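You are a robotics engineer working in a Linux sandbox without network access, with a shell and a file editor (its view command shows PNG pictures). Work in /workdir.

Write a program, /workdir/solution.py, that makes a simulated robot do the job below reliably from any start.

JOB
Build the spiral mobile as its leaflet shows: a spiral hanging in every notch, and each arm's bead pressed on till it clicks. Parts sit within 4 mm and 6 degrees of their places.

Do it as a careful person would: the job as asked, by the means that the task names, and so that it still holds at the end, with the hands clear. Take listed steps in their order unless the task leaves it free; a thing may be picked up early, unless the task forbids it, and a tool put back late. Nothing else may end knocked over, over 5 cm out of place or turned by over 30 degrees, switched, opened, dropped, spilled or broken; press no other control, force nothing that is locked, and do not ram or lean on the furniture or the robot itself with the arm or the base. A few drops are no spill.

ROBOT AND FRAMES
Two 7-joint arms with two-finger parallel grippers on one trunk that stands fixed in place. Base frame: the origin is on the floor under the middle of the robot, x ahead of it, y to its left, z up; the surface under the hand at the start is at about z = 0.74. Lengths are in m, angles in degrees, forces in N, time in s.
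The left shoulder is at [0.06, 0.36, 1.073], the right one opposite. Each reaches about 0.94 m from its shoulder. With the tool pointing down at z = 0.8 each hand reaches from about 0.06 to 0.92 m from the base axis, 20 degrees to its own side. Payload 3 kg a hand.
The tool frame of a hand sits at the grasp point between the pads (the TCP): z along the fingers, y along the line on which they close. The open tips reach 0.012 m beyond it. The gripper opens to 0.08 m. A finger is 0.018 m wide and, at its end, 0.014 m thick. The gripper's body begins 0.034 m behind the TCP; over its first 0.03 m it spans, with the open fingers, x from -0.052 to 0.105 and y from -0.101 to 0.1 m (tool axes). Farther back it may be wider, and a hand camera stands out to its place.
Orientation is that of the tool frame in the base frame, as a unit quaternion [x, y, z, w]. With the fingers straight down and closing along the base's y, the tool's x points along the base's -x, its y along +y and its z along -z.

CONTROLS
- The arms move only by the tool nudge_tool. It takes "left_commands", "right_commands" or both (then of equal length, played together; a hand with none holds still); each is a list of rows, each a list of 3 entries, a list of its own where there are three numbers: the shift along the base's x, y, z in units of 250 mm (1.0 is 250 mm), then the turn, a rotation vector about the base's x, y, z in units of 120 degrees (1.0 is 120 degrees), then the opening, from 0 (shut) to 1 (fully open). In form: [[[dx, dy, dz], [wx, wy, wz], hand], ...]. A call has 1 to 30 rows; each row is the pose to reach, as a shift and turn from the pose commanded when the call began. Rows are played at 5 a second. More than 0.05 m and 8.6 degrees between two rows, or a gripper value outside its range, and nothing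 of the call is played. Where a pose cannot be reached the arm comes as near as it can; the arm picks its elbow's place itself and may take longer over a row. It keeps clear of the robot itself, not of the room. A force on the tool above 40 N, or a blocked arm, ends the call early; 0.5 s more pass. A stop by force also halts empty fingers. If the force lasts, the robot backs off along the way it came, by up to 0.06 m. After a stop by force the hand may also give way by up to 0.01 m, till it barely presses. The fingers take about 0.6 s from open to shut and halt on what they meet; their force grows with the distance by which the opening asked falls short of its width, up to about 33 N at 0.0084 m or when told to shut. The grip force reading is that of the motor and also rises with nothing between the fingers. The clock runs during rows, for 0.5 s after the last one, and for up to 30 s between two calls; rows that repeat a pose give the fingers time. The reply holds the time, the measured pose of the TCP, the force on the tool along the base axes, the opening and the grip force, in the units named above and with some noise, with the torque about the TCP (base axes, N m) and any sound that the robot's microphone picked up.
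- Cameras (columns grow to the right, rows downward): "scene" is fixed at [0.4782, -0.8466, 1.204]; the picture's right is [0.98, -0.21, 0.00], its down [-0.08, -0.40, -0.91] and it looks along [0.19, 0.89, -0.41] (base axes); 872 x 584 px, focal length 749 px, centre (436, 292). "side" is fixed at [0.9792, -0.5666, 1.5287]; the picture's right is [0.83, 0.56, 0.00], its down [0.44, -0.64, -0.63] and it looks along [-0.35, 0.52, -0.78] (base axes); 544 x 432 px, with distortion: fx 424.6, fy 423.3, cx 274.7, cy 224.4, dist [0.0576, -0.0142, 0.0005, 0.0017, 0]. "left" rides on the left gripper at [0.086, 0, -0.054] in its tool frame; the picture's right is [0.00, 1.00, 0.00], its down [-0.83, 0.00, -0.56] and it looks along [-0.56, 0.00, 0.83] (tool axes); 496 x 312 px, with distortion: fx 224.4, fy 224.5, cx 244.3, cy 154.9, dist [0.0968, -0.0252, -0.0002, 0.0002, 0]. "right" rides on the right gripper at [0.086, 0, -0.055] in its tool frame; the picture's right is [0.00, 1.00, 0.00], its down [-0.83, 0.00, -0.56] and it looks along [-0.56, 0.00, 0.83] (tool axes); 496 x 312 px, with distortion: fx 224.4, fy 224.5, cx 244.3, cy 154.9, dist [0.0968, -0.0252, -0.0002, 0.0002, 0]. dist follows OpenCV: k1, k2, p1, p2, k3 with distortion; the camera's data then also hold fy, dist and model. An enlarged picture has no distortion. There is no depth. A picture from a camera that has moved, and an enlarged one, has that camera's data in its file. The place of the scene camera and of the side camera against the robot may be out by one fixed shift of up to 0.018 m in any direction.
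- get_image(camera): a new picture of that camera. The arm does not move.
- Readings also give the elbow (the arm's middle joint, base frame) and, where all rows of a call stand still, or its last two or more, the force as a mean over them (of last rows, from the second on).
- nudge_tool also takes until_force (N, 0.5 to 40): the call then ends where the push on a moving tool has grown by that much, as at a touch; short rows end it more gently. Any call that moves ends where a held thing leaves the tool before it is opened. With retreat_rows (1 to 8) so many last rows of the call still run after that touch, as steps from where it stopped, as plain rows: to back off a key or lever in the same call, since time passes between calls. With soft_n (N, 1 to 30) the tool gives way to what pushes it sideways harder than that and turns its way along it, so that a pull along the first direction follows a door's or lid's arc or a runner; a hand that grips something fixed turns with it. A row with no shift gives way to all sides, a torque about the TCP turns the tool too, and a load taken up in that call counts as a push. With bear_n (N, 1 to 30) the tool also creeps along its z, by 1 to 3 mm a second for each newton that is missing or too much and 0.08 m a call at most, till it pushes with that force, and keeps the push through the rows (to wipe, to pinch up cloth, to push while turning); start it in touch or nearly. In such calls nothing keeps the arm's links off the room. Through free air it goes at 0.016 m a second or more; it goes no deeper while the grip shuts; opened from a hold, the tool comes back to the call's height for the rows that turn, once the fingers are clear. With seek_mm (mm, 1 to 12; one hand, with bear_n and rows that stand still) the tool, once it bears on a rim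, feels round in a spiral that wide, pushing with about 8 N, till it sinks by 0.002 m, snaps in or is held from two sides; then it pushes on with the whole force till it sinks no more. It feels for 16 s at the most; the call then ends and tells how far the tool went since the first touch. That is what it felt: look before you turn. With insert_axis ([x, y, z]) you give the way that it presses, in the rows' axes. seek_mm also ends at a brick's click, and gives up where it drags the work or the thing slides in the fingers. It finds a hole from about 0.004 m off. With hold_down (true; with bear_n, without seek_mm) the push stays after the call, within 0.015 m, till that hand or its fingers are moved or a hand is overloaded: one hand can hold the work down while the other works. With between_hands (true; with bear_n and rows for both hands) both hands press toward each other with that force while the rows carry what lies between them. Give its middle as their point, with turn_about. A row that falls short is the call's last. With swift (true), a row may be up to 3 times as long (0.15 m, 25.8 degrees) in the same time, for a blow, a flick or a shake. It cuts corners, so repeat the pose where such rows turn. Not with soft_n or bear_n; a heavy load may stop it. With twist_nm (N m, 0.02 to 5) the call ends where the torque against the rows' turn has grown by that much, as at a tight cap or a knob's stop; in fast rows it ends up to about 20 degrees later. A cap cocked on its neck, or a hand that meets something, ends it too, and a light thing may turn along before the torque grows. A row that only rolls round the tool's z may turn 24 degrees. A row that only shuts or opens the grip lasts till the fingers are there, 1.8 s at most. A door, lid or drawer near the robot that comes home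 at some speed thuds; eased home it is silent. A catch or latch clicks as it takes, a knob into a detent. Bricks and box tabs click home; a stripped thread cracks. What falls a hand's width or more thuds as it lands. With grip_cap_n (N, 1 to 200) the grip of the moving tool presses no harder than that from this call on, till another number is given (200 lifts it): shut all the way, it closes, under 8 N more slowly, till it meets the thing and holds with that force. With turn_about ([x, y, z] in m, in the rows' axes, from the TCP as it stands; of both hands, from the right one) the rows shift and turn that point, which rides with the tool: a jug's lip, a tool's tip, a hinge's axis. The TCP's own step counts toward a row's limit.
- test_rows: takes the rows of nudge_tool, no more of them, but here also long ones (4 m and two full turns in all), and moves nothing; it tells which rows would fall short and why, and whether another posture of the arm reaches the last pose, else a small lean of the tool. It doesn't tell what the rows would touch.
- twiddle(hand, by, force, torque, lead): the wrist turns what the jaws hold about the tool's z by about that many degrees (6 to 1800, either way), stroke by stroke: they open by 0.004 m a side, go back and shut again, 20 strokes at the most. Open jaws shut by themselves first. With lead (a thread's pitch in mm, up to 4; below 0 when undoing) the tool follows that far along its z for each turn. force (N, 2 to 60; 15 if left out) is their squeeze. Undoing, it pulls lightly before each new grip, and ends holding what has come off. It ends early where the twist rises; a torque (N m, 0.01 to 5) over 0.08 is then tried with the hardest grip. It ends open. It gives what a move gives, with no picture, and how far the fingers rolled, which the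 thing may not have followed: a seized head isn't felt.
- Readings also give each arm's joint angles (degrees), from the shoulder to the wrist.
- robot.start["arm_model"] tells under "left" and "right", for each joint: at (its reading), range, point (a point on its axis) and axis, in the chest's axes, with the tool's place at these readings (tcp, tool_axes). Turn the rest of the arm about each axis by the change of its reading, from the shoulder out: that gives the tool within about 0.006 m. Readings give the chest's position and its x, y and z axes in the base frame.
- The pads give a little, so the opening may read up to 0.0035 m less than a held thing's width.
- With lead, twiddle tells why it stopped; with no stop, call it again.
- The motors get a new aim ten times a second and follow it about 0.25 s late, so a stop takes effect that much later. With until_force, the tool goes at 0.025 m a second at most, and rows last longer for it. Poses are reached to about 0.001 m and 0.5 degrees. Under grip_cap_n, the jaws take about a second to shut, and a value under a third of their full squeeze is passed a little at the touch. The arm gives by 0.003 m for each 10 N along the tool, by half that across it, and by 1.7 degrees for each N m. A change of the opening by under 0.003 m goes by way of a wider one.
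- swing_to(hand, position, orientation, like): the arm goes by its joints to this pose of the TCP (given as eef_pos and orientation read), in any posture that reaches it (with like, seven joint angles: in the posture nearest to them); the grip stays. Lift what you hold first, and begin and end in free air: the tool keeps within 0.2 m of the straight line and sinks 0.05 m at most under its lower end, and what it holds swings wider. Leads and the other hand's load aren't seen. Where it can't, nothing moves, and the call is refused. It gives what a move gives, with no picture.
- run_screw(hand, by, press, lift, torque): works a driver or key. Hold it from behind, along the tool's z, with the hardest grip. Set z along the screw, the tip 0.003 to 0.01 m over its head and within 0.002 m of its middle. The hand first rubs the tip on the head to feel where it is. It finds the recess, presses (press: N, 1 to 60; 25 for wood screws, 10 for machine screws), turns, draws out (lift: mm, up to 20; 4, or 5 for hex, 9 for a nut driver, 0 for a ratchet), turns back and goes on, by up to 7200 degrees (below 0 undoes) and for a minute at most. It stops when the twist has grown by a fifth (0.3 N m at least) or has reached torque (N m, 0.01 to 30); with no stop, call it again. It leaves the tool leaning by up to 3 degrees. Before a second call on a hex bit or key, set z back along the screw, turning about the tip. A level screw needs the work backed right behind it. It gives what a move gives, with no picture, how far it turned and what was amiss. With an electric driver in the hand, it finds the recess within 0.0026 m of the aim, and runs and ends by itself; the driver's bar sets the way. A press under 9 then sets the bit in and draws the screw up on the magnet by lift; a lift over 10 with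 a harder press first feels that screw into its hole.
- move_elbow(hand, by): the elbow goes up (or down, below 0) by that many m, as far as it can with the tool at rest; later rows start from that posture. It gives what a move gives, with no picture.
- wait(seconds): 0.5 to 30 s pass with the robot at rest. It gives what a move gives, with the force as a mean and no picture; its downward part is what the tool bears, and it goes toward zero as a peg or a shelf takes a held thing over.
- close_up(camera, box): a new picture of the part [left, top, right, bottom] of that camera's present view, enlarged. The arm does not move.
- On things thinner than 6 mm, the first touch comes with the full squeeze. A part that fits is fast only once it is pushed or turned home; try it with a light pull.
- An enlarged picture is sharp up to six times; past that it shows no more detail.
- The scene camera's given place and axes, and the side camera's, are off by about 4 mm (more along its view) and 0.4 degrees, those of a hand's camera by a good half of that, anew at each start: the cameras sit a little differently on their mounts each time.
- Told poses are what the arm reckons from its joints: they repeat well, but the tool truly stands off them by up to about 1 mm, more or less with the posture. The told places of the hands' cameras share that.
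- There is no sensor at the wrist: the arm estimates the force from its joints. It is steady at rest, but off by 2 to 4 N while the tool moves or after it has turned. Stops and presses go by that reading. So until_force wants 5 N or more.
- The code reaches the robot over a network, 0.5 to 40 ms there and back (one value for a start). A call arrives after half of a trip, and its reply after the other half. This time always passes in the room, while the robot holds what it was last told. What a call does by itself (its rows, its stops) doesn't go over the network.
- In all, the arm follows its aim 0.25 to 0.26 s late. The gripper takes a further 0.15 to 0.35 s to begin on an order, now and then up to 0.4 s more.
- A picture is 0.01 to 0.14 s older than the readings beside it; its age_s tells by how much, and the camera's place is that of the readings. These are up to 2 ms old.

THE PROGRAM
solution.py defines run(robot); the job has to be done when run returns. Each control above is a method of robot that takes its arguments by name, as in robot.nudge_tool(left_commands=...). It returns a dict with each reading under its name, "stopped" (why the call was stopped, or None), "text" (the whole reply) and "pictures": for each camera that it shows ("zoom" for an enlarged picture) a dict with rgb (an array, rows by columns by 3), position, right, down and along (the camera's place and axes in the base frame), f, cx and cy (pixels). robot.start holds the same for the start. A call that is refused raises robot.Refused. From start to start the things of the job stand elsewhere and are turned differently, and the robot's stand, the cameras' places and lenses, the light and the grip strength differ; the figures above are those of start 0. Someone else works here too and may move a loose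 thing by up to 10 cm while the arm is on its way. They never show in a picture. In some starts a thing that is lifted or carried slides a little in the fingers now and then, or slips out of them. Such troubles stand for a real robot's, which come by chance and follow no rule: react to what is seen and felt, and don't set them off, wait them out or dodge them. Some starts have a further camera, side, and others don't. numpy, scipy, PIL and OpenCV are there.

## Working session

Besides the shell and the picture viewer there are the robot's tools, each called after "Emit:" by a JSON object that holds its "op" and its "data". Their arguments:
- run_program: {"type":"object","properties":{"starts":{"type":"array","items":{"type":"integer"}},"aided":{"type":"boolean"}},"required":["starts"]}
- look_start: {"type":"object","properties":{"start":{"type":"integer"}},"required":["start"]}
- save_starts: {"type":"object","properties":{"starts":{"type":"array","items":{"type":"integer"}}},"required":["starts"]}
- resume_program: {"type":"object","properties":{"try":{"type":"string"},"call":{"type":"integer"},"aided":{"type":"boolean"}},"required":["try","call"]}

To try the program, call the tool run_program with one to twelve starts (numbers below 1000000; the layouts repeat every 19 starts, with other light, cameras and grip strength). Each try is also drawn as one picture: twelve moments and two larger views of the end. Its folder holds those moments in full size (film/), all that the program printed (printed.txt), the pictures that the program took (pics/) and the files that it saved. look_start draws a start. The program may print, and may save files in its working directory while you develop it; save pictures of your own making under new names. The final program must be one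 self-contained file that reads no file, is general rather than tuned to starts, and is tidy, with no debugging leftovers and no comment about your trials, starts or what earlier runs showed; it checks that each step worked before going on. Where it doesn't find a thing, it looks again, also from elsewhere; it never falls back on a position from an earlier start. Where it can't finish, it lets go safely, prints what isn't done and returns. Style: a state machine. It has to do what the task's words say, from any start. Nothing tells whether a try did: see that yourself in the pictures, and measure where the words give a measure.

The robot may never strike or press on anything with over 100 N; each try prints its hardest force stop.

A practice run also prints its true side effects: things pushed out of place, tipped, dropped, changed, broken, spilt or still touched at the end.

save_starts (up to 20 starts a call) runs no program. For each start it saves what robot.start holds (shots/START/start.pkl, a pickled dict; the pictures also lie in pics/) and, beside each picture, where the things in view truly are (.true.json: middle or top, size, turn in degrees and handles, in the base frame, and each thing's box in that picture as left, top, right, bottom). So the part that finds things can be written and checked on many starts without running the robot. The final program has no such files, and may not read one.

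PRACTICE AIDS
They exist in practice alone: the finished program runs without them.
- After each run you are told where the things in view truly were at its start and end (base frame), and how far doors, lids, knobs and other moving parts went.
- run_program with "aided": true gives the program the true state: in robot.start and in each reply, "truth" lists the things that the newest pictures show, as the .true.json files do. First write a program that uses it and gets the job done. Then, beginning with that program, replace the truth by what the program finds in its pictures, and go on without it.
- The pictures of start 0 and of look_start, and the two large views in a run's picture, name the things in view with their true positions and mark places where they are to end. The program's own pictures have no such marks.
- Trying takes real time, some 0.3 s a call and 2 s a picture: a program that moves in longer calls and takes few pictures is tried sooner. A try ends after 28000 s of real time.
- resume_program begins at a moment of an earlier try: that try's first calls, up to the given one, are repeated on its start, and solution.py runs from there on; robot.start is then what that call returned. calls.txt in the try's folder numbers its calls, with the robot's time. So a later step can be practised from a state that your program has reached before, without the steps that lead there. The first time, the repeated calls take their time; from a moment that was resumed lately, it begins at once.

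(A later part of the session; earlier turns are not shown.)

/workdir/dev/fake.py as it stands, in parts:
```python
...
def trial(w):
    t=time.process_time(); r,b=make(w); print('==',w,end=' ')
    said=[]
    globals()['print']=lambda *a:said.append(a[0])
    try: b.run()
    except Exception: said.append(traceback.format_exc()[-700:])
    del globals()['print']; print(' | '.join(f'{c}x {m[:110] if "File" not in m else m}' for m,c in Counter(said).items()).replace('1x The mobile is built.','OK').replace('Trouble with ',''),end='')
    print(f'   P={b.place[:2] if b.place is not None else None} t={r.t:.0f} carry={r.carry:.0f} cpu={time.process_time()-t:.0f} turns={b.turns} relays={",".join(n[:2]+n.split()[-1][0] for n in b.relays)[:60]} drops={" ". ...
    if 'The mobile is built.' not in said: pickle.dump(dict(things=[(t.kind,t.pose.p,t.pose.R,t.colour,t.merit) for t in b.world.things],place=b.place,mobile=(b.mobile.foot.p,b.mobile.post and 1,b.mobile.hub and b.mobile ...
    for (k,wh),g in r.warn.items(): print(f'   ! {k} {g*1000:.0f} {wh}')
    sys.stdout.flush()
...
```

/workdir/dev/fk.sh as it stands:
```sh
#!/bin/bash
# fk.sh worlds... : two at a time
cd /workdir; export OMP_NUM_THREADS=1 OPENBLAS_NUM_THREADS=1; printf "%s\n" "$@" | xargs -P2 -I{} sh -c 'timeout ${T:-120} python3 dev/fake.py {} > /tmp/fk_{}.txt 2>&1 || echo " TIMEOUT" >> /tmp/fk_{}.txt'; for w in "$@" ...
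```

```bash
cd /workdir && cat src/h_work.py
```

```text
# ---------------------------------------------------------------- skills that the steps share

# Where a hand looks over the table from: x, y to its own side, z, and the tool's lean.
REST = (0.46, 0.47, 1.10, 0, -10)
OUTLOOKS = [(0.50, 0.33, 1.10, 0, -10), (0.68, 0.30, 1.06, 0, -5), (0.66, 0.04, 1.07, 0, 0), (0.50, 0.04, 1.09, 0, -10),
            (0.48, 0.20, 1.04, 0, -25), (0.74, 0.22, 1.04, 0, -12), (0.62, 0.46, 1.04, 0, -15), (0.72, 0.42, 1.03, 0, 0),
            (0.66, 0.14, 1.08, -70, -5), (0.56, -0.06, 1.08, 0, -15), (0.44, 0.42, 1.06, 0, -25)]
# How far (m, degrees) a part may be off where it was seen: lying, in its own axes; held, in the tool's axes.
LYING_PLAY = {"post": ((0, 0.002, 0.002), (1.5, 0, 0)), "hub": ((0.002, 0.002, 0), (0, 0, 3)),
              "arm": ((0.002, 0.0015, 0), (0, 0, 1)), "spiral": ((0.002, 0.002, 0.0005), (6, 3, 0)),
              "bead": ((0.002, 0.002, 0), 0)}
HELD_PLAY = {"post": ((0.005, 0.0007, 0.005), (1, 4, 1)), "hub": ((0.003, 0.0007, 0.003), (1, 4, 1)),
             "arm": ((0.003, 0.0005, 0.0015), (0, 4, 1.5)), "spiral": ((0.003, 0.001, 0.002), (10, 5, 3)),
             "bead": ((0.0004, 0.0005, 0.002), 0)}
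SLID_PLAY = ((0.007, 0.0007, 0.007), (4, 10, 4)), ((0.0007, 0.0007, 0.006), 0)
SQUEEZE = {"spiral": (20,), "bead": (6, 200)}
HUB_GRIP = 0.026


def anyhow(held):
    return True


def as_held(thing, tool):
    """A lying part in the frame of the tool that takes it: a post foot first, a bead turned like the tool."""
    pose = thing.pose
    if thing.kind == "bead" and lies_well(thing):
        pose = flat(pose.p, tool.yaw)
    if thing.kind == "post" and pose.R[:, 2] @ tool.R[:, 2] > 0:
        pose = pose * Pose(R=turn(X * 180))
    pose = tool.inverse() * pose
    return thing.at(pose.shifted(-Y * pose.p[1]))


def sits_firmly(held):
    """Whether a held part still has its bulk between the pads."""
    body = body_of([held])
    return held.kind in ("hub", "spiral") or np.min(np.linalg.norm(body[:, :3] - Z * 0.003, axis=1)) < 0.0075


class Workshop:
    def __init__(self, robot):
        link, self.world = Link(robot), World()
        self.left, self.right = self.hands = [Hand(link, name, self.world.last_seen) for name in HANDS]
        self.place, self.blocked, self.at_hub = None, [], False

    @property
    def mobile(self):
        return self.world.mobile

    @property
    def site(self):
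        """Where the mobile stands, or is to stand."""
        return self.mobile.foot.p if self.mobile.post else self.place

    def other(self, hand):
        return self.left if hand is self.right else self.right

    def travel(self, hand, goal, posture=None):
        if hand is self.right:
            self.release_hub()
        posture = hand.chain.posture(goal) if posture is None else posture
        if posture is None:
            raise Trouble(f"the {hand.name} hand doesn't reach there")
        hand.travel(goal, posture, np.vstack([self.world.obstacles(), self.other(hand).body()]), self.world.hazard)

    def visit(self, hand, outlook):
        x, y, z, azimuth, tilt = outlook
        goal = Pose([x, y * SIDE[hand.name], z], lean(azimuth * SIDE[hand.name], tilt))
        if norm(goal.p - hand.pose.p) > 0.01:
            self.travel(hand, goal)

    def park(self, hand):
        """Takes a hand out of the other's way. One that holds something stays over the table if it can."""
        if hand.held and self.mobile.post:
            places = corners(np.arange(0.46, 0.72, 0.04), SIDE[hand.name] * np.arange(0.1, 0.46, 0.04), (TABLE + 0.2,))
            places = places[self.world.floor.inland(places) > 0.06]
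            for place in [hand.pose.p, *sorted(places, key=lambda place: norm(place - hand.pose.p))]:
                goal = Pose(place, hand.pose.R)
                q = hand.chain.solve(goal, hand.read("joint angles"))
                if q is None or np.min((hand.chain.body(q, OPEN)[:, 1] - self.site[1]) * SIDE[hand.name]) < 0.2:
                    continue
                if norm(place - hand.pose.p) < 0.001:
                    return
                if hand.clearance(q, self.world.obstacles()) > 0.02:
                    return self.travel(hand, goal, q)
        self.visit(hand, REST)
        hand.resting = hand.body()

    @contextmanager
    def leaving(self, hand, way_out, opening=None):
        """However the work in a tight place ends, the hand backs out, with its fingers open if they are empty."""
        try:
            yield
        finally:
            if opening and not hand.held:
                hand.grip(opening)
            hand.go(way_out, pace=0.012)

    def look(self, hand, points=None, margin=0.006):
        """A view that knows what the other hand and a held part cover."""
        view = hand.look(points, margin)
        view.screens = np.vstack([self.other(hand).body(), body_of([hand.load] if hand.held else []) + [0, 0, 0, 0.001]])
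        return view

    def observe(self, hand, mapping=False):
        return self.world.take_in(self.look(hand), mapping)

    def stand_for(self, hand, eye, point):
        """A pose and posture of the hand with its camera at the eye and the point well in its picture, or None."""
        bearing, obstacles = azimuth_of(point - hand.chain.shoulder), self.world.obstacles()
        leans = [lean(bearing + aside, tilt, ahead) for aside in (0, 30, -30, 60, -60, 90, -90)
                 for tilt, ahead in ((-8, False), (-22, False), (4, True), (18, True), (34, True), (50, True))]
        for R in [R for R in leans if R @ hand.camera.R @ unit([0, -0.14, 1]) @ unit(point - eye) > 0.955][:5]:
            goal = Pose(eye - R @ hand.camera.p, R)
            q = hand.chain.posture(goal) if hand_gap(goal, OPEN, obstacles) > 0.02 else None
            if q is not None and hand.clearance(q, obstacles) > 0.02:
                return goal, q
        return None

    def vantages(self, hand, point, screens):
        """Up to three stands from which the hand sees a point from different sides, the first as nearly above as can be."""
        rays = [Z] + [unit(Z + heading(azimuth) * slope) for slope in (0.3, 0.65, 1.0) for azimuth in range(0, 360, 45)]
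        stands, taken = [], []
        while rays and len(stands) < 3:
            ray = min(rays, key=lambda ray: sum(ray @ old for old in taken) + (ray[2] < 0.8) if taken else -ray[2])
            eyes = [point + ray * far for far in (0.25, 0.36) if self.world.in_sight(point, point + ray * far, screens)]
            stand = next(filter(None, (self.stand_for(hand, eye, point) for eye in eyes)), None)
            rays = [other for other in rays if other @ ray < (0.95 if stand else 0.999)]
            if stand:
                stands.append(stand)
                taken.append(ray)
        return stands

    def leads(self, hand, part):
        """The places at which the hand's camera now shows something like the part, and where none is known."""
        view = self.look(hand)
        standing = self.world.standing()
        view.screens = np.vstack([view.screens, standing[standing[:, 2] > TABLE + FOOT_H + 0.015]])
        return [self.world.resting_point(middle, view.pose.p)
                for score, middle, _ in find_rods([view], part, self.world.unexplained) if score > 0.4]

    def examine(self, part, point):
        """Looks at a place from several sides, and takes in the parts of this sort that lie there. Gives further leads."""
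        reach, body = RODS[part.kind][0] + 0.045, body_of(self.mobile.parts()) + [0, 0, 0, 0.003]
        screens = body[body[:, 2] > point[2] + 0.005]
        views, leads = [], []
        for hand in sorted(self.hands, key=lambda hand: norm(point - hand.chain.shoulder)):
            for stand in [] if hand.held or len(views) > 1 else self.vantages(hand, point, screens):
                self.park(self.other(hand))
                hand.grip(OPEN)
                self.travel(hand, *stand)
                leads = leads or self.leads(hand, part)
                views.append(self.look(hand, point, reach))
                views[-1].screens = np.vstack([views[-1].screens, screens])
        if len(views) > 1:
            for thing in find_fallen(views, part, lambda points: np.linalg.norm((points - point)[:, :2], axis=1) < reach):
                self.world.forget(thing)
                self.world.things.append(thing)
        return leads

    def missing(self, name):
        known = self.world.things + self.mobile.parts() + [hand.held for hand in self.hands if hand.held]
        return sum(thing.name == name for thing in known) < PARTS[name]

    def search(self, name):
        """Looks for a missing part where it was last, and then wherever an outlook shows something like it."""
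        *colour, kind = name.split()
        part, outlooks, tried = Thing(kind, Pose(), *colour), list(product(OUTLOOKS, self.hands)), []
        last = self.world.last_seen.get(name)
        leads = [] if last is None else [self.world.resting_point(np.r_[last[:2], TABLE + RODS[kind][2]], last + Z)]
        while self.missing(name) and (leads or outlooks) and len(tried) < 8:
            if leads:
                point = leads.pop(0)
                if all(norm(point - old) > 0.025 for old in tried[last is not None:]):
                    tried.append(point)
                    leads += self.examine(part, point)
                continue
            outlook, hand = outlooks.pop(0)
            if not hand.held:
                self.park(self.other(hand))
                hand.grip(OPEN)
                self.visit(hand, outlook)
                leads = self.leads(hand, part)

    def find(self, name):
        """The loose parts of that name. If none is known it is looked for, also with the mobile turned aside."""
        for aside in (0, 45) if self.mobile.arms else (0,):
            if not self.world.named(name):
                if aside:
                    self.turn_to(self.mobile.hub.yaw + aside)
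                self.search(name)
        if not self.world.named(name):
            raise Trouble(f"no {name} is to be seen")
        return self.world.named(name)

    def grasp_for(self, hand, thing, for_use, accept=anyhow, mobile=None):
        obstacles = np.vstack([self.world.obstacles(thing, mobile), self.other(hand).resting + [0, 0, 0, FREE]])

        def fresh(tool):
            return all(norm(tool.p - old.p) > 0.004 or norm(turn_of(tool.R @ old.R.T)) > 4 for old in self.blocked)
        return best_grasp(hand.chain, thing, for_use, obstacles, lambda tool: fresh(tool) and accept(as_held(thing, tool)))

    def close_in(self, hand, thing, for_use, accept):
        """Hovers over a part, following it if it has been moved. Gives the part as measured there, and its grasp."""
        for _ in range(4):
            grasp = self.grasp_for(hand, thing, for_use, accept)
            if grasp is None:
                raise Trouble(f"the {thing.name} can't be taken as it lies")
            self.travel(hand, backed(grasp.tool, HOVER), grasp.posture)
            seen = [other for other in self.observe(hand) if other.name == thing.name and thing.merit < SURE]
            nearest = min(seen, key=lambda other: norm(other.middle - thing.middle), default=None)
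            moved = nearest is None or norm(nearest.middle - thing.middle) > 0.015
            guess = thing if moved else nearest
            pose, support = guess.fitted(*LYING_PLAY[thing.kind], [self.look(hand, extent(guess))])
            self.world.forget(guess)
            if support > (0.3 if thing.merit >= SURE else 0.45 if not moved else 0.8 if nearest else 0.6):
                thing = guess.at(pose if lies_well(guess) == lies_well(guess.at(pose)) else guess.pose)
                self.world.things.append(thing)
                tool, _ = min(grasps(thing, for_use), key=lambda way: norm(way[0].p - grasp.tool.p) * 1000
                              + norm(turn_of(way[0].R @ grasp.tool.R.T)))
                final = check_grasp(hand.chain, tool, (grasp.opening,), self.world.obstacles(thing), 0.0005, hand.read("joint angles"))
                if final and norm(turn_of(tool.R @ grasp.tool.R.T)) < 15:
                    return thing, final
            elif moved and nearest:
                thing = min(self.world.named(thing.name), key=lambda other: norm(other.middle - nearest.middle))
            else:
                break
        raise Trouble(f"the {thing.name} isn't where it was seen")

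    def take(self, hand, thing, for_use, accept=anyhow):
        self.park(self.other(hand))
        hand.grip(OPEN)
        thing, grasp = self.close_in(hand, thing, for_use, accept)
        hand.grip(grasp.opening)
        hand.go(backed(grasp.tool, 0.06))
        with self.leaving(hand, backed(grasp.tool, 0.05), grasp.opening):
            self.world.forget(thing)
            if hand.go(grasp.tool, touch=10):
                if hand.pose.p[2] > grasp.tool.p[2] + (0.003 if for_use else 0.007):
                    self.blocked = self.blocked[-8:] + [grasp.tool]
                    raise Trouble(f"the fingers met something above the {thing.name}")
                hand.step(Z * 0.001)
            held = as_held(thing, hand.pose)
            for force in SQUEEZE.get(thing.kind, (200,)):
                hand.grip(0, force)
            least, most = GRIPPED[thing.kind]
            if not least < hand.read("opening") < most:
                self.blocked = self.blocked[-8:] + [grasp.tool]
                raise Trouble(f"the fingers missed the {thing.name}")
            hand.held, hand.taken_from = held, thing.at(hand.pose * held.pose)

    def inspect(self, hand):
        """Measures how the held part sits in the fingers; one that has slid too far is put back, to be taken anew."""
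        load = hand.load
        view = hand.look(extent(load), 0.012)
        pose, support = load.fitted(*HELD_PLAY[load.kind], [view], hand.pose)
        if support < 0.7:
            slid, slid_support = load.fitted(*SLID_PLAY[load.kind == "bead"], [view], hand.pose)
            if slid_support > support + 0.1:
                pose, support = slid, slid_support
        if support > 0.45:
            hand.held = load.at(hand.pose.inverse() * pose)
        if support <= 0.45 or not sits_firmly(hand.held):
            self.put_back(hand)
            raise Trouble(f"the {load.name} didn't sit right in the fingers")

    def user_of(self, thing):
        return self.left if thing.kind in ("spiral", "bead") else self.right

    def usable(self, thing, accept=anyhow):
        """Whether the hand that builds a part in will be able to take it where it lies, when its turn comes."""
        hand = self.user_of(thing)
        if norm((thing.middle - hand.chain.shoulder)[:2]) > 0.8:
            return False
        thing = thing if lies_well(thing) else thing.at(flat(thing.pose.p, thing.pose.yaw))
        grasp = self.grasp_for(hand, thing, True, accept, self.mobile.when_due(thing.kind, self.site, 0))
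        return bool(grasp) and grasp.gap > 0.006

    def movable(self, thing, accept=anyhow):
        """Whether the mobile will let any hand at a part, when its turn comes."""
        for yaw, hand in product((0, 45), self.hands):
            obstacles = self.world.standing(self.mobile.when_due(thing.kind, self.site, yaw))
            grasp = best_grasp(hand.chain, thing, False, obstacles)
            if grasp and grasp.gap > 0.006:
                return True
        return False

    def way_to_lay(self, hand, held, lying, suits, accept=anyhow, first=()):
        """The nearest free spot to where a part lay that suits and where the hand can lay it, with the hand's grasp."""
        others = np.vstack([self.world.obstacles(lying), self.other(hand).resting + [0, 0, 0, FREE]])
        if not lies_well(lying):
            lying = lying.at(Pose(lying.pose.p, righting(lying, lying.pose.R @ held.pose.R.T)[0] @ lying.pose.R))
        tried = []
        for spot in [*first, *self.world.spots(lying, self.site)]:
            if any(norm(spot.pose.p - old.pose.p) + norm(spot.middle - old.middle) < 0.05 + len(tried) / 2000 for old in tried):
                continue
            tried.append(spot)
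            for spin in (0, 45, -45, 90, -90, 135, -135, 180) if held.kind == "bead" else (0,):
                tool = Pose(spot.pose.p, turn(Z * spin) @ spot.pose.R) * held.pose.inverse()
                tool.p[2] = max(tool.p[2], lowest(tool.R))
                grasp = check_grasp(hand.chain, tool, (GRIPPED[held.kind][1] + 0.014,), others,
                                    0.002 if spot in first else 0.006)
                if grasp:
                    if suits(spot, accept):
                        return spot, grasp
                    break
        return None

    def lay_down(self, hand, way):
        """Lays the held part down. It counts as missing till it has been looked at."""
        if way is None:
            raise Trouble(f"there is no room to lay the {hand.held.name} down")
        spot, grasp = way
        self.park(self.other(hand))
        self.travel(hand, backed(grasp.tool, HOVER), grasp.posture)
        with self.leaving(hand, backed(grasp.tool, HOVER)):
            if hand.go(grasp.tool, touch=7) and hand.pose.p[2] > grasp.tool.p[2] + 0.016:
                raise Trouble(f"something lies where the {spot.name} was to go")
            hand.grip(grasp.opening)

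    def put_back(self, hand):
        lying = hand.taken_from
        self.lay_down(hand, self.way_to_lay(hand, hand.held, lying, self.movable, first=[lying] * (lying.merit < SURE)))

    def best_take(self, hands, things, for_use, accept, yaws):
        """The hand and the part with most room, at the first of the hub's yaws (None: as it is) that leaves enough."""
        best, best_gap = None, -1
        for yaw, hand, thing in product(yaws, hands, things):
            yaw = None if yaw is None or abs(wrap(yaw - self.mobile.hub.yaw)) < 8 else yaw
            grasp = self.grasp_for(hand, thing, for_use, accept, None if yaw is None else self.mobile.turned(yaw))
            if grasp and grasp.gap > best_gap + 0.002:
                best, best_gap = (hand, thing, yaw, grasp), grasp.gap
            if best_gap > 0.005:
                break
        return best

    def yaws_aside(self):
        return [None] + ([self.mobile.hub.yaw + aside for aside in (45, -22, 22)] if self.mobile.arms else [])

    def relay(self, thing, accept=anyhow):
        """Lays a part to where it can be built in from, or else merely out of the way. Tells whether there was a way."""
        hands = sorted(self.hands, key=lambda hand: norm(thing.middle - hand.chain.shoulder))
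        for suits, hand in product((self.usable, self.movable), hands):
            way = not hand.held and self.best_take([hand], [thing], False, anyhow, self.yaws_aside())
            if way and (suits == self.usable or thing.merit >= SURE or not self.mobile.post):
                _, _, yaw, grasp = way
                held = as_held(thing, grasp.tool)
                if self.way_to_lay(hand, held, thing.at(grasp.tool * held.pose), suits, accept):
                    if yaw is not None:
                        self.turn_to(yaw)
                    self.take(hand, thing, False)
                    way = self.way_to_lay(hand, hand.held, hand.taken_from, suits, accept)
                    if way is None:
                        self.put_back(hand)
                    else:
                        self.lay_down(hand, way)
                        self.world.things += [way[0]] * (thing.merit < SURE)
                    return True
        return False

    def ways_to_roll(self, spiral):
        """The travels of a spiral's axis that end with its ring level and more room around it, the best first."""
        body, others = body_of([spiral]), self.world.obstacles(spiral)

        def room(shift):
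            there = body + np.r_[shift, 0]
            return min(gap_between(there, others), np.min(self.world.floor.room(there) - there[:, 3]) + 0.006, 0.02)

        angles = [angle for angle in np.array([-180, 0, 180]) - roll_of(spiral) if 12 < abs(angle) < 195]
        shifts = [heading(spiral.pose.yaw - 90) * np.radians(angle) * COIL_R for angle in angles]
        free = [shift for shift in shifts if min(room(shift / 2), room(shift)) > min(room(0 * shift), 0.004)]
        return sorted(free, key=lambda shift: norm(shift) / 10 - room(shift))

    def roll(self, thing):
        """Rolls a spiral on the table under the shut fingertips. Tells whether there was a way."""
        if thing.kind != "spiral" or thing.middle[2] > TABLE + COIL_R + 0.006:
            return False
        hands = sorted((hand for hand in self.hands if not hand.held), key=lambda hand: norm(thing.middle - hand.chain.shoulder))
        for shift, yaw, hand, tilt, back, aside, ahead in product(
                self.ways_to_roll(thing), self.yaws_aside()[:2], hands, (0, 20), (0.08, 0.06, 0.105), (0, 180), (True, False)):
            shift = unit(shift) * (min(norm(shift), 0.022) + 0.002)
            obstacles = self.world.obstacles(thing, None if yaw is None else self.mobile.turned(yaw))
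            R = lean(thing.pose.yaw + aside, tilt, ahead)
            tool = Pose(thing.pose(-X * back) - shift / 2 + Z * (COIL_R + lowest(R) - TABLE), R)
            start = check_grasp(hand.chain, tool, (0,), obstacles, 0.004)
            if start and check_grasp(hand.chain, tool.shifted(2 * shift), (0,), obstacles, 0.004, start.posture):
                if yaw is not None:
                    self.turn_to(yaw)
                self.park(self.other(hand))
                self.travel(hand, backed(tool, HOVER), start.posture)
                self.world.forget(thing)
                hand.stroke(tool, 2 * shift)
                return True
        return False

    def free(self, thing, accept):
        """Makes a part easier to take: rolls it, lays it elsewhere, or takes away what lies against it."""
        body = body_of([thing])
        neighbours = [other for other in self.world.things if other is not thing and gap_between(body_of([other]), body) < 0.02]
        return (not lies_well(thing) and self.roll(thing) or self.relay(thing, accept) or self.roll(thing)
                or any(self.relay(other) for other in neighbours))

    def fetch(self, hand, name, yaws=(), accept=anyhow):
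        """Has the hand hold a part of that name, with the hub at the first of these yaws that leaves room to take it."""
        if hand.held and hand.held.name != name:
            self.put_back(hand)
        if hand.held:
            return
        things = sorted(self.find(name), key=lambda thing: norm(thing.middle - self.mobile.foot.p) + (thing.merit < 0.4))
        fallen = [thing for thing in things if thing.merit >= SURE and not lies_well(thing)]
        if not any(self.free(thing, accept) for thing in sorted(fallen, key=lambda thing: -thing.middle[2])):
            way = self.best_take([hand], things, True, accept, [*yaws[:1], None, *yaws[1:]])
            if way:
                _, thing, yaw, _ = way
                if yaw is not None:
                    self.turn_to(yaw)
                return self.take(hand, thing, True, accept)
            if not any(self.free(thing, accept) for thing in things if thing not in fallen):
                raise Trouble(f"the {name} can't be got at")
        raise Detour

    def fit_hub(self, views, shift, angle):
        mobile = self.mobile
        empty = [k for k in range(4) if k not in mobile.arms]
        hidden = body_of([part for part in mobile.parts() if part.kind in ("arm", "spiral", "bead")])
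        hub, support = fit_pose(lambda eye: hub_outline(eye, empty), mobile.hub, shift, angle, views, hidden)
        return hub if support > 0.5 else None

    def view_hub(self, hand):
        """Measures the hub from where the hand is, and looks for it if it has been moved."""
        mobile = self.mobile
        for _ in range(2):
            hub = self.fit_hub([self.look(hand, mobile.hub(SIGNS * HUB / 2), 0.016)], (0.005, 0.005, 0.0004), (2, 2, 4))
            if hub:
                if norm((hub.p - mobile.foot.p)[:2]) > 0.012:
                    mobile.foot = flat([*hub.p[:2], mobile.foot.p[2]])
                return mobile.settle(hub)
            for hub in find_hubs(Classes(self.look(hand)), mobile.seat_of_hub().p[2]):
                if norm(hub.pose.p - mobile.hub.p) < 0.15:
                    mobile.foot = flat([*hub.pose.p[:2], mobile.foot.p[2]])
                    mobile.settle(flat(hub.pose.p, mobile.hub.yaw + wrap(hub.pose.yaw - mobile.hub.yaw, 90)))
        raise Trouble("the hub isn't where it was seen")

    def grip_hub(self, spin=0.0, quarters=range(4)):
        """The right hand grips the hub from above, so that it can then turn by spin, and stands the post upright."""
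        hand, mobile = self.right, self.mobile
        self.park(self.left)
        hand.grip(OPEN)

        def grip_pose(quarter, further=0.0):
            return Pose(mobile.hub(Z * HUB_GRIP), lean(mobile.hub.yaw + 90 * quarter + further))

        ways = []
        for quarter in quarters:
            path = [grip_pose(quarter, further) for further in np.linspace(0, spin * 1.1, 4)]
            q = hand.chain.posture(path[0].shifted(Z * 0.08), *path)
            if q is not None:
                ways.append((abs(q[6] - spin / 2 + 45), quarter, q))
        if not ways:
            raise Trouble("the hub is out of reach")
        _, quarter, q = min(ways, key=lambda way: way[0])
        self.travel(hand, grip_pose(quarter).shifted(Z * 0.08), q)
        self.view_hub(hand)
        hand.grip(0.07)
        hand.go(grip_pose(quarter).shifted(Z * 0.025))
        self.at_hub = True
        touched = hand.go(grip_pose(quarter), touch=8)
        if not touched:
            hand.grip(0)
        if touched or not GRIPPED["hub"][0] < hand.read("opening") < GRIPPED["hub"][1]:
            self.release_hub()
            raise Trouble("the fingers missed the hub")
        if norm((mobile.foot.p - hand.pose.p)[:2]) > 0.001:
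            hand.step((mobile.foot.p - hand.pose.p) * [1, 1, 0], pace=0.002)
        mobile.settle(mobile.turned(mobile.hub.yaw).hub)

    def release_hub(self):
        if self.at_hub:
            self.right.grip(0.068)
            self.right.step(Z * 0.08, pace=0.012)
            self.at_hub = False
            self.right.grip(OPEN)

    def turn_to(self, yaw, tolerance=8.0):
        """Turns the whole mobile till the hub has this yaw, leaving the play of the post in its middle."""
        hand, mobile = self.right, self.mobile
        for _ in range(4):
            wanted = wrap(yaw - mobile.hub.yaw)
            if abs(wanted) < tolerance:
                return
            self.grip_hub(wanted if abs(wanted) < 110 else wanted / 2)
            start, spin = hand.pose.yaw, wrap(yaw - mobile.hub.yaw) if abs(wanted) < 110 else wanted / 2
            try:
                hand.step(np.zeros(3), Z * (spin + 6 * np.sign(spin)))
                hand.step(np.zeros(3), Z * wrap(start + spin - hand.pose.yaw))
            finally:
                mobile.settle(mobile.turned(mobile.hub.yaw + wrap(hand.pose.yaw - start)).hub)
                self.release_hub()
            self.view_hub(hand)
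        raise Trouble("the mobile doesn't turn")
```

```bash
cd /workdir && sed -i 's/for m,c in Counter(said).items())/for m,c in Counter(said).items() if "slipped" not in m)/' dev/fake.py && (T=300 C=700 nohup dev/fk.sh 4:1 5:1 6:1 7:1 8:1 9:1 10:1 11:1 12:1 13:1 14:1 15:1 16:1 17:1 18:1 > /tmp/fkall1.txt 2>&1 &) ; cat src/f_hand.py src/g_world.py
```

```text
# ---------------------------------------------------------------- the hands

OPEN, FREE = 0.08, 0.04
GRIPPED = {"post": (0.014, 0.021), "hub": (0.052, 0.060), "arm": (0.004, 0.0095), "spiral": (0.018, 0.032),
           "bead": (0.015, 0.0215)}


class Trouble(Exception):
    """Something went wrong that a fresh try may mend."""


class Refusal(Trouble):
    """The robot declined a call, and nothing moved."""


class Slip(Trouble):
    """The held part has left the fingers."""


class Detour(Exception):
    """Something else had to be done first, and the step starts anew."""


class Link:
    """The robot with its latest readings, and a count of the clicks that it has heard."""

    def __init__(self, robot):
        self.robot, self.reading, self.clicks = robot, robot.start, 0

    def call(self, control, **arguments):
        try:
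            reply = getattr(self.robot, control)(**arguments)
        except self.robot.Refused as refusal:
            raise Refusal(f"{control} was refused: {refusal}")
        if "left_eef_pos" in reply:
            self.reading = reply
        self.clicks += any(line.startswith("heard") and "snap" in line for line in reply["text"].splitlines())
        return reply


class Hand:
    """One arm with its gripper and camera. What it holds is a Thing whose pose is in the tool's frame."""

    def __init__(self, link, name, last_seen):
        start, self.last_seen = link.reading, last_seen
        self.link, self.name, self.lens = link, name, start["pictures"][name]
        self.chain = Chain(start["arm_model"][name], Pose(start["chest position"], np.array(start["chest axes"]).T))
        self.camera = self.pose.inverse() * camera_of(self.lens)
        self.mount, self.white, self.random = Pose(), np.ones(3), np.random.default_rng(0)
        self.aim, self.held, self.taken_from, self.resting = OPEN, None, None, np.zeros((0, 4))
        self.commanded = self.pose.p

    def read(self, what):
        return np.array(self.link.reading[f"{self.name}_{what}"], float)

    @property
    def pose(self):
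        return Pose(self.read("eef_pos"), Rotation.from_quat(self.read("orientation")).as_matrix())

    @property
    def load(self):
        """The held part as it stands in the room."""
        return self.held.at(self.pose * self.held.pose)

    def body(self):
        return np.vstack([self.chain.body(self.read("joint angles"), self.read("opening")), body_of([self.load] if self.held else [])])

    def look(self, points=None, margin=0.006, mask_fingers=True):
        """A picture from the hand's camera, enlarged around these points."""
        lens, size = self.lens, np.array(self.lens["rgb"].shape[1::-1], float)
        middle, share = size / 2, 1.0
        if points is not None:
            local = (self.pose * self.camera).inverse()(np.atleast_2d(points))
            local = (local[:, None] + margin * corners((-1, 1), (-1, 1), (0,))).reshape(-1, 3)
            rays = np.c_[np.clip(local[:, :2] / np.maximum(local[:, 2:], 0.01), -1.2, 1.2), np.ones(len(local))]
            matrix = np.array([[lens["f"], 0, lens["cx"]], [0, lens.get("fy", lens["f"]), lens["cy"]], [0, 0, 1]])
            pixels = cv2.projectPoints(rays, np.zeros(3), np.zeros(3), matrix, np.array(lens.get("dist", np.zeros(5)), float))[0]
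            pixels = np.clip(pixels[:, 0], 0, size)
            share = np.clip(np.max(np.ptp(pixels, axis=0) / size), 1 / 6, 1)
            middle = np.clip((pixels.min(0) + pixels.max(0)) / 2, share * size / 2, size - share * size / 2)
        box = np.clip(np.r_[middle - share * size / 2, middle + share * size / 2], 0, np.r_[size, size])
        picture = self.link.call("close_up", camera=self.name, box=box.tolist())["pictures"]["zoom"]
        # Moves go by the hand's readings, so the view takes its place from them; the picture gives finer axes.
        tool = Pose(self.pose.p, camera_of(picture).R @ self.camera.R.T)
        return View(picture, tool * self.camera * self.mount, self.white, tool, self.read("opening") if mask_fingers else None)

    def calibrate(self):
        """Finds how the camera truly sits, from the finger pads in its picture. Tells whether it could."""
        self.mount = Pose()
        views = [self.look(self.pose([0.004, side * 0.045, -0.003]), 0.018, False) for side in (1, -1)]
        x, support = fit(pad_outline, [0.0025] * 3 + [0.2] * 3, views)
        if support > 0.7:
            self.mount = Pose().stepped(x)
        return support > 0.7

    def checked(self, reply, commanded):
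        """The reply of a move, unless the held part has left the fingers.

        Rows count from the commanded place, about which the reached one scatters; so that place is tracked.
        """
        lag = commanded - self.pose.p
        self.commanded = self.pose.p + lag * (0.7 if norm(lag) < 0.002 and not reply["stopped"] else 0)
        if self.held and self.read("opening") < GRIPPED[self.held.kind][0]:
            lost = self.load
            self.grip(GRIPPED[lost.kind][1] + 0.014)
            raise Slip(f"the {lost.name} slipped out of the {self.name} hand")
        return reply

    def play(self, steps, **options):
        rows = [[(np.asarray(shift) / 0.25).tolist(), (np.asarray(spin) / 120).tolist(), self.aim / OPEN]
                for shift, spin in steps]
        reply = self.link.call("nudge_tool", **{f"{self.name}_commands": rows}, **options)
        return self.checked(reply, self.commanded + steps[-1][0])

    def step(self, shift, spin=np.zeros(3), pace=0.025, touch=None):
        """Moves on smoothly by a shift and a turn, or till it feels a touch of that force. Gives the last reply."""
        rows = max(norm(shift) / pace, norm(spin) / 4, 2)
        calls = int(np.ceil(rows / 29))
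        time = np.linspace(0, 1, int(np.ceil(rows / calls)) + 1)[1:]
        steps = [(shift * share, spin * share) for share in time ** 2 * (3 - 2 * time) / calls]
        for _ in range(calls):
            reply = self.play(steps, **({"until_force": touch} if touch else {}))
            if reply["stopped"]:
                if not touch:
                    raise Trouble(f"the {self.name} hand was stopped on its way")
                break
        return reply

    def go(self, goal, pace=0.025, touch=None):
        """Goes straight to a pose. Tells whether a touch ended the way before."""
        for _ in range(3):
            shift, spin = goal.p - self.commanded, turn_of(goal.R @ self.pose.R.T)
            if norm(shift) < 0.0006 and norm(spin) < 0.6:
                break
            if self.step(shift, spin, pace, touch)["stopped"]:
                return True
        if norm(goal.p - self.pose.p) > 0.004:
            raise Trouble(f"the {self.name} hand fell short of its aim")
        return False

    def grip(self, opening, force=200):
        if self.held:
            self.last_seen[self.held.name] = self.load.middle
        if opening != self.aim or not opening:
            self.aim, self.held = opening, None
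            self.play([(np.zeros(3), np.zeros(3))] * (1 if opening else 3), grip_cap_n=force)

    def press(self, goal):
        """Makes for a place that lies beyond what the work allows, and then eases off till it barely presses."""
        aim, shift = goal, goal - self.commanded
        for _ in range(4):
            if self.step(shift, pace=0.0015, touch=30)["stopped"]:
                break
            shift = self.pose.p - aim
            if norm(shift) < 0.0012:
                break
            aim = self.pose.p

    def stroke(self, tool, shift):
        """Sets the shut fingertips on what lies just under this pose, and draws them along."""
        self.grip(0, 10)
        self.go(tool.shifted(Z * 0.005))
        try:
            self.step(-Z * 0.014, pace=0.001, touch=5)
            self.step(-Z * 0.0012)
            self.step(shift, pace=0.002)
        finally:
            self.step(Z * 0.006, pace=0.001)
            self.step(Z * 0.08)

    def seek(self, direction, force, width):
        """Feels round for a hole that the held part just missed."""
        return self.play([(np.zeros(3), np.zeros(3))] * 5, bear_n=force, seek_mm=width, insert_axis=direction.tolist())

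    def wiggle(self, axis, width):
        """Circles ever wider about a level axis, and comes back."""
        path = circle(np.zeros(3), Z, np.cross(Z, axis), np.linspace(0.4, 1, 25)[:, None] * width, np.arange(25) * 40)[0]
        self.play([(shift, np.zeros(3)) for shift in [*path, np.zeros(3)]])

    def clearance(self, q, obstacles):
        tool, links = self.chain.links(q)
        front = np.vstack([balls(tool.p, 0.013), body_of([self.held.at(tool * self.held.pose)] if self.held else [])])
        return min(hand_gap(tool, max(self.aim, self.read("opening")), obstacles), links_gap(links, obstacles),
                   gap_between(front, obstacles), np.min(front[:, 2] - front[:, 3]) - TABLE)

    def free_air(self, q, obstacles, level=0.0):
        """The lowest posture straight above this one, and the level, that is well clear of all; or else the clearest."""
        start, first = self.chain.forward(q)[0], self.clearance(q, obstacles)
        best, best_gap = q, first
        for height in np.arange(0.02, 0.27, 0.02):
            low = start.p[2] + height < level + 0.01
            q = self.chain.solve(start.shifted(Z * height), q) if best_gap < FREE or low else None
            gap = -1 if q is None else self.clearance(q, obstacles)
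            if gap < min(0.001, first - 0.003):
                break
            if gap > best_gap + 0.002 or (low and gap > FREE):
                best, best_gap = q, gap
        return best

    def detours(self, start, target):
        """Chains of postures from start to target: straight, then raised or swung out, then at random."""
        yield [start, target]
        outward = SIDE[self.name] * self.chain.axes[0, 2]
        for lift, aside in ((10, 0), (20, 0), (10, 15), (32, 0), (22, 25), (0, 25), (35, 40)):
            for stops in ((0.5,), (0.12, 0.88)):
                detour = np.array([aside * outward, -lift, 0, 0, 0, 0, 0])
                yield [start, *(start + (target - start) * stop + detour for stop in stops), target]
        for spread in np.linspace(8, 30, 150):
            stops = np.sort(self.random.random(self.random.integers(1, 3)))
            yield [start, *(start + (target - start) * stop + self.random.normal(0, spread, 7) for stop in stops), target]

    def carrying_ways(self, start, target, hazard):
        """Chains of postures that keep a load low and over bare table, the best first."""
        a, b = (self.chain.forward(q)[0].p for q in (start, target))
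        time = np.linspace(0, 1, 13)[:, None]
        bows = corners(np.linspace(-0.12, 0.12, 7), np.linspace(-0.12, 0.12, 5), (0, 0.05, 0.1))
        paths = [a + (b - a) * time + 4 * time * (1 - time) * bow for bow in bows]
        paths.sort(key=lambda path: hazard(path[1:]) @ np.linalg.norm(np.diff(path, axis=0), axis=1))
        for path, early in product(paths[:60], (1.0, 2.0, 0.5)):
            route = [start]
            for place, share in zip(path[1:-1], time[1:-1, 0] ** early):
                q = start + (target - start) * share
                q = self.chain.solve(Pose(place, self.chain.forward(q)[0].R), q)
                if q is None or np.max(np.abs(q - route[-1])) > 45:
                    break
                route.append(q)
            else:
                yield route + [target]

    def routes(self, target, obstacles, hazard):
        """Those ways to a posture that keep well clear of the obstacles, and after them the narrower ones."""
        start, narrow = self.read("joint angles"), []
        ends = [(self.chain.forward(q)[0].p, self.clearance(q, obstacles)) for q in (start, target)]
        needed = min([0.012] + [end_gap - 0.002 for _, end_gap in ends])
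        for route in chained(self.carrying_ways(start, target, hazard) if self.held else (), self.detours(start, target)):
            if any(self.chain.margin(q) < 6 for q in route[1:-1]):
                continue
            slack = 1.0
            for q in np.vstack([np.linspace(a, b, 2 + int(np.max(np.abs(b - a) * [3, 3, 2, 3, 1.5, 1.5, 1]) / 7))
                                for a, b in zip(route, route[1:])]):
                gap, place = self.clearance(q, obstacles), self.chain.forward(q)[0].p
                wanted = min([0.8 * FREE] + [end_gap - 0.006 + 0.2 * norm(place - end) for end, end_gap in ends])
                slack = min(slack, gap - wanted)
                if gap < min(needed, wanted):
                    break
            else:
                if slack >= 0:
                    yield route
                else:
                    narrow.append((slack, route))
        yield from (route for _, route in sorted(narrow, key=lambda found: -found[0]))

    def swing_to(self, q):
        tool = self.chain.forward(q)[0]
        reply = self.link.call("swing_to", hand=self.name, position=tool.p.tolist(), like=q.tolist(),
                               orientation=Rotation.from_matrix(tool.R).as_quat().tolist())
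        if self.checked(reply, tool.p)["stopped"]:
            raise Trouble(f"the {self.name} hand was stopped on its way")

    def swing(self, route):
        for a, b in zip(route, route[1:]):
            for q in np.linspace(a, b, 2 + int(np.max(np.abs(b - a) / [50, 40, 60, 50, 70, 60, 130])))[1:]:
                self.swing_to(q)

    def glide(self, route):
        """Follows a route slowly, by rows, and sets the elbow right where the robot has chosen another."""
        fine = np.vstack([np.linspace(a, b, 2 + int(np.max(np.abs(b - a))))[1:] for a, b in zip(route, route[1:])])
        stops, last = [], self.pose
        for q, tool in zip(fine, (self.chain.forward(q)[0] for q in fine)):
            if norm(tool.p - last.p) > 0.016 or norm(turn_of(tool.R @ last.R.T)) > 4.5:
                stops.append(q)
                last = tool
        for piece in np.array_split(stops + [fine[-1]], 1 + len(stops) // 12):
            tools = [self.chain.forward(q)[0] for q in piece]
            if self.play([(tool.p - self.commanded, turn_of(tool.R @ self.pose.R.T)) for tool in tools])["stopped"]:
                raise Trouble(f"the {self.name} hand was stopped on its way")
            if np.max(np.abs(self.read("joint angles") - piece[-1])) > 8:
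                self.swing_to(piece[-1])

    def cross_to(self, target, obstacles, hazard):
        """Takes the first clear route that the robot accepts."""
        for refused in range(8):
            routes = list(islice(self.routes(target, obstacles, hazard), refused + 1))
            if routes:
                with suppress(Refusal):
                    return self.glide(routes[-1]) if self.held else self.swing(routes[-1])
            if len(routes) <= refused:
                break
        raise Trouble(f"the {self.name} hand finds no clear way")

    def travel(self, goal, posture, obstacles, hazard):
        """Goes up into free air, over to the goal in the given posture, and down to it."""
        here, above = self.read("joint angles"), self.free_air(posture, obstacles)
        level = self.chain.forward(above)[0].p[2] if self.held else 0
        rise = self.chain.forward(self.free_air(here, obstacles, level))[0].p[2] - self.chain.forward(here)[0].p[2]
        if rise > 0.01:
            self.step(Z * rise, pace=0.015)
        self.cross_to(above, obstacles, hazard)
        self.go(goal.shifted(Z * (self.pose.p[2] - goal.p[2]) * (above is not posture)))
        if above is not posture and self.go(goal, touch=12):
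            raise Trouble(f"the {self.name} hand met something on its way down")


# ---------------------------------------------------------------- what lies where

PARTS = {"post": 1, "hub": 1, "arm": 4, "orange spiral": 4,
         **{f"{colour} {kind}": 1 for colour in COLOURS for kind in ("spiral", "bead")}}
TRUNK = balls(corners((-0.11,), (0,), np.arange(0.75, 1.6, 0.06)), 0.06)
SPINES = {"post": np.linspace(-Z * 0.08, Z * 0.08, 12), "hub": around(np.zeros(3), 0.015, 8),
          "arm": np.linspace(X * 0.012, X * 0.118, 16), "spiral": np.linspace(-X * 0.04, -X * 0.12, 12),
          "bead": around(np.zeros(3), 0.004, 6)}


class World:
    """The loose parts, the leaflet, the bare table and the mobile, as last seen."""

    def __init__(self):
        self.things, self.feet, self.leaflet, self.mobile, self.floor = [], [], None, None, Floor()
        self.last_seen = {}

    def named(self, name):
        return [thing for thing in self.things if thing.name == name]

    def like(self, thing):
        """The known parts that are this very one."""
        return [old for old in self.named(thing.name) if norm(old.middle - thing.middle) < (
            0.008 if min(old.merit, thing.merit) >= SURE and thing.kind == "arm" else 0.02)]

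    def forget(self, thing):
        self.things = [old for old in self.things if old not in self.like(thing)]
        self.last_seen[thing.name] = thing.middle

    def foot(self):
        """The pose of the foot that most pictures agree on, if one was seen."""
        def votes(foot):
            return foot.merit + sum(norm(other.pose.p - foot.pose.p) < 0.01 for other in self.feet) - 2 * abs(foot.pose.p[1])
        return max(self.feet, key=votes).pose if self.feet else None

    def standing(self, mobile=None):
        """The balls of the mobile, widened by its play, and of the leaflet."""
        mobile = mobile or self.mobile
        body = body_of(mobile.parts() if mobile else [])
        body[:, 3] += np.clip((body[:, 2] - TABLE - FOOT_H) * 0.04, 0, 0.006)
        return np.vstack([body, body_of([self.leaflet] if self.leaflet else [])])

    def obstacles(self, but=None, mobile=None):
        things = [thing for thing in self.things if not but or thing not in self.like(but)]
        return np.vstack([body_of(things), self.standing(mobile), TRUNK])

    def hazard(self, points):
        """How bad it would be to drop something at these points."""
        plan = body_of(self.things + self.mobile.parts()) * [1, 1, 0, 1]
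        room = np.minimum(self.floor.room(points), np.min(distance.cdist(points * [1, 1, 0], plan[:, :3]) - plan[:, 3], 1))
        near_edge = np.clip(1 - self.floor.inland(points) / 0.08, 0, 1)
        return 1 + 6 * (points[:, 2] - TABLE) + 3 * np.clip(1 - room / 0.05, 0, 1) + 15 * near_edge ** 2

    def in_sight(self, point, eye, screens):
        if self.leaflet and behind_leaflet(self.leaflet, point, eye):
            return False
        return not screened(point, eye, screens)[0]

    def resting_point(self, point, eye):
        """The point, drawn toward the eye till it is out of the foot and before the leaflet."""
        for far in np.arange(0, 0.1, 0.005):
            at = point + unit(eye - point) * far
            in_foot = norm((at - self.mobile.foot.p)[:2]) < FOOT_R - 0.005 and at[2] < TABLE + FOOT_H + 0.007
            if not in_foot and not (self.leaflet and behind_leaflet(self.leaflet, at, eye)):
                return at
        return point

    def unexplained(self, points):
        """Which points lie over the table and in no known part."""
        plan, free = body_of(self.things), self.floor.inland(points) > 0.002
        free[free] = np.all(distance.cdist(points[free, :2], plan[:, :2]) > plan[:, 3] + 0.003, 1)
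        return free

    def take_in(self, view, mapping=False):
        """Brings the list of things up to date with a picture. Gives those that it shows."""
        classes, eye, screens = Classes(view), view.pose.p, view.screens
        if mapping:
            self.floor.add(classes)
            self.feet += [foot for foot in find_feet(classes) if self.in_sight(foot.pose.p, eye, screens)]
        for leaflet in find_leaflets(classes):
            if self.leaflet is None or leaflet.merit > self.leaflet.merit:
                self.leaflet = leaflet
        if self.mobile and self.mobile.post:
            screens = np.vstack([screens, body_of(self.mobile.parts()[1:]) + [0, 0, 0, 0.004]])
        for thing in list(self.things):
            spine = thing.pose(SPINES[thing.kind])
            if (view.shows(spine).all() and norm(thing.middle - eye) < 0.5 and not screened(spine, eye, screens).any()
                    and classes.share(classes.grey, spine) > 0.8):
                self.forget(thing)
        seen = [thing for finder in FINDERS for thing in finder(classes)
                if 0.36 < thing.middle[0] < 1.0 and abs(thing.middle[1]) < 0.62 and self.in_sight(thing.middle, eye, screens)]
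        for thing in seen:
            same = self.like(thing)
            thing.merit *= min(1.0, 0.35 / norm(thing.middle - eye))
            if all(thing.merit > 0.8 * old.merit for old in same):
                self.things = [old for old in self.things if old not in same] + [thing]
        if self.leaflet and mapping:
            self.things = [thing for thing in self.things if not behind_leaflet(self.leaflet, thing.middle, eye)]
        return seen

    def spots(self, thing, place):
        """Free places to lay a part, clear of the way from the foot to the given place; the nearest first."""
        others = body_of([other for other in self.things if other not in self.like(thing)])
        found, height = [], TABLE + RODS[thing.kind][2]
        for spin in (0,) if thing.kind == "bead" else range(-150, 181, 30):
            lying = thing.at(Pose((0, 0, 0), turn(Z * spin) @ thing.pose.R))
            body = body_of([lying]) - np.r_[lying.middle, 0]
            middles = corners(np.arange(0.44, 0.8, 0.02), np.arange(-0.46, 0.47, 0.02), (height,))
            for middle in middles[self.floor.room(middles) > 0.03]:
                there = body + np.r_[middle, 0]
                if np.min(self.floor.room(there) - there[:, 3]) > 0.018 and gap_between(there, others) > 0.022:
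                    spot = lying.at(lying.pose.shifted(middle - lying.middle))
                    if not in_the_way(spot, self.mobile.foot.p, place, 0.012):
                        found.append((norm(middle - thing.middle) + abs(spin) / 600, spot))
        return [spot for _, spot in sorted(found, key=lambda spot: spot[0])]
```

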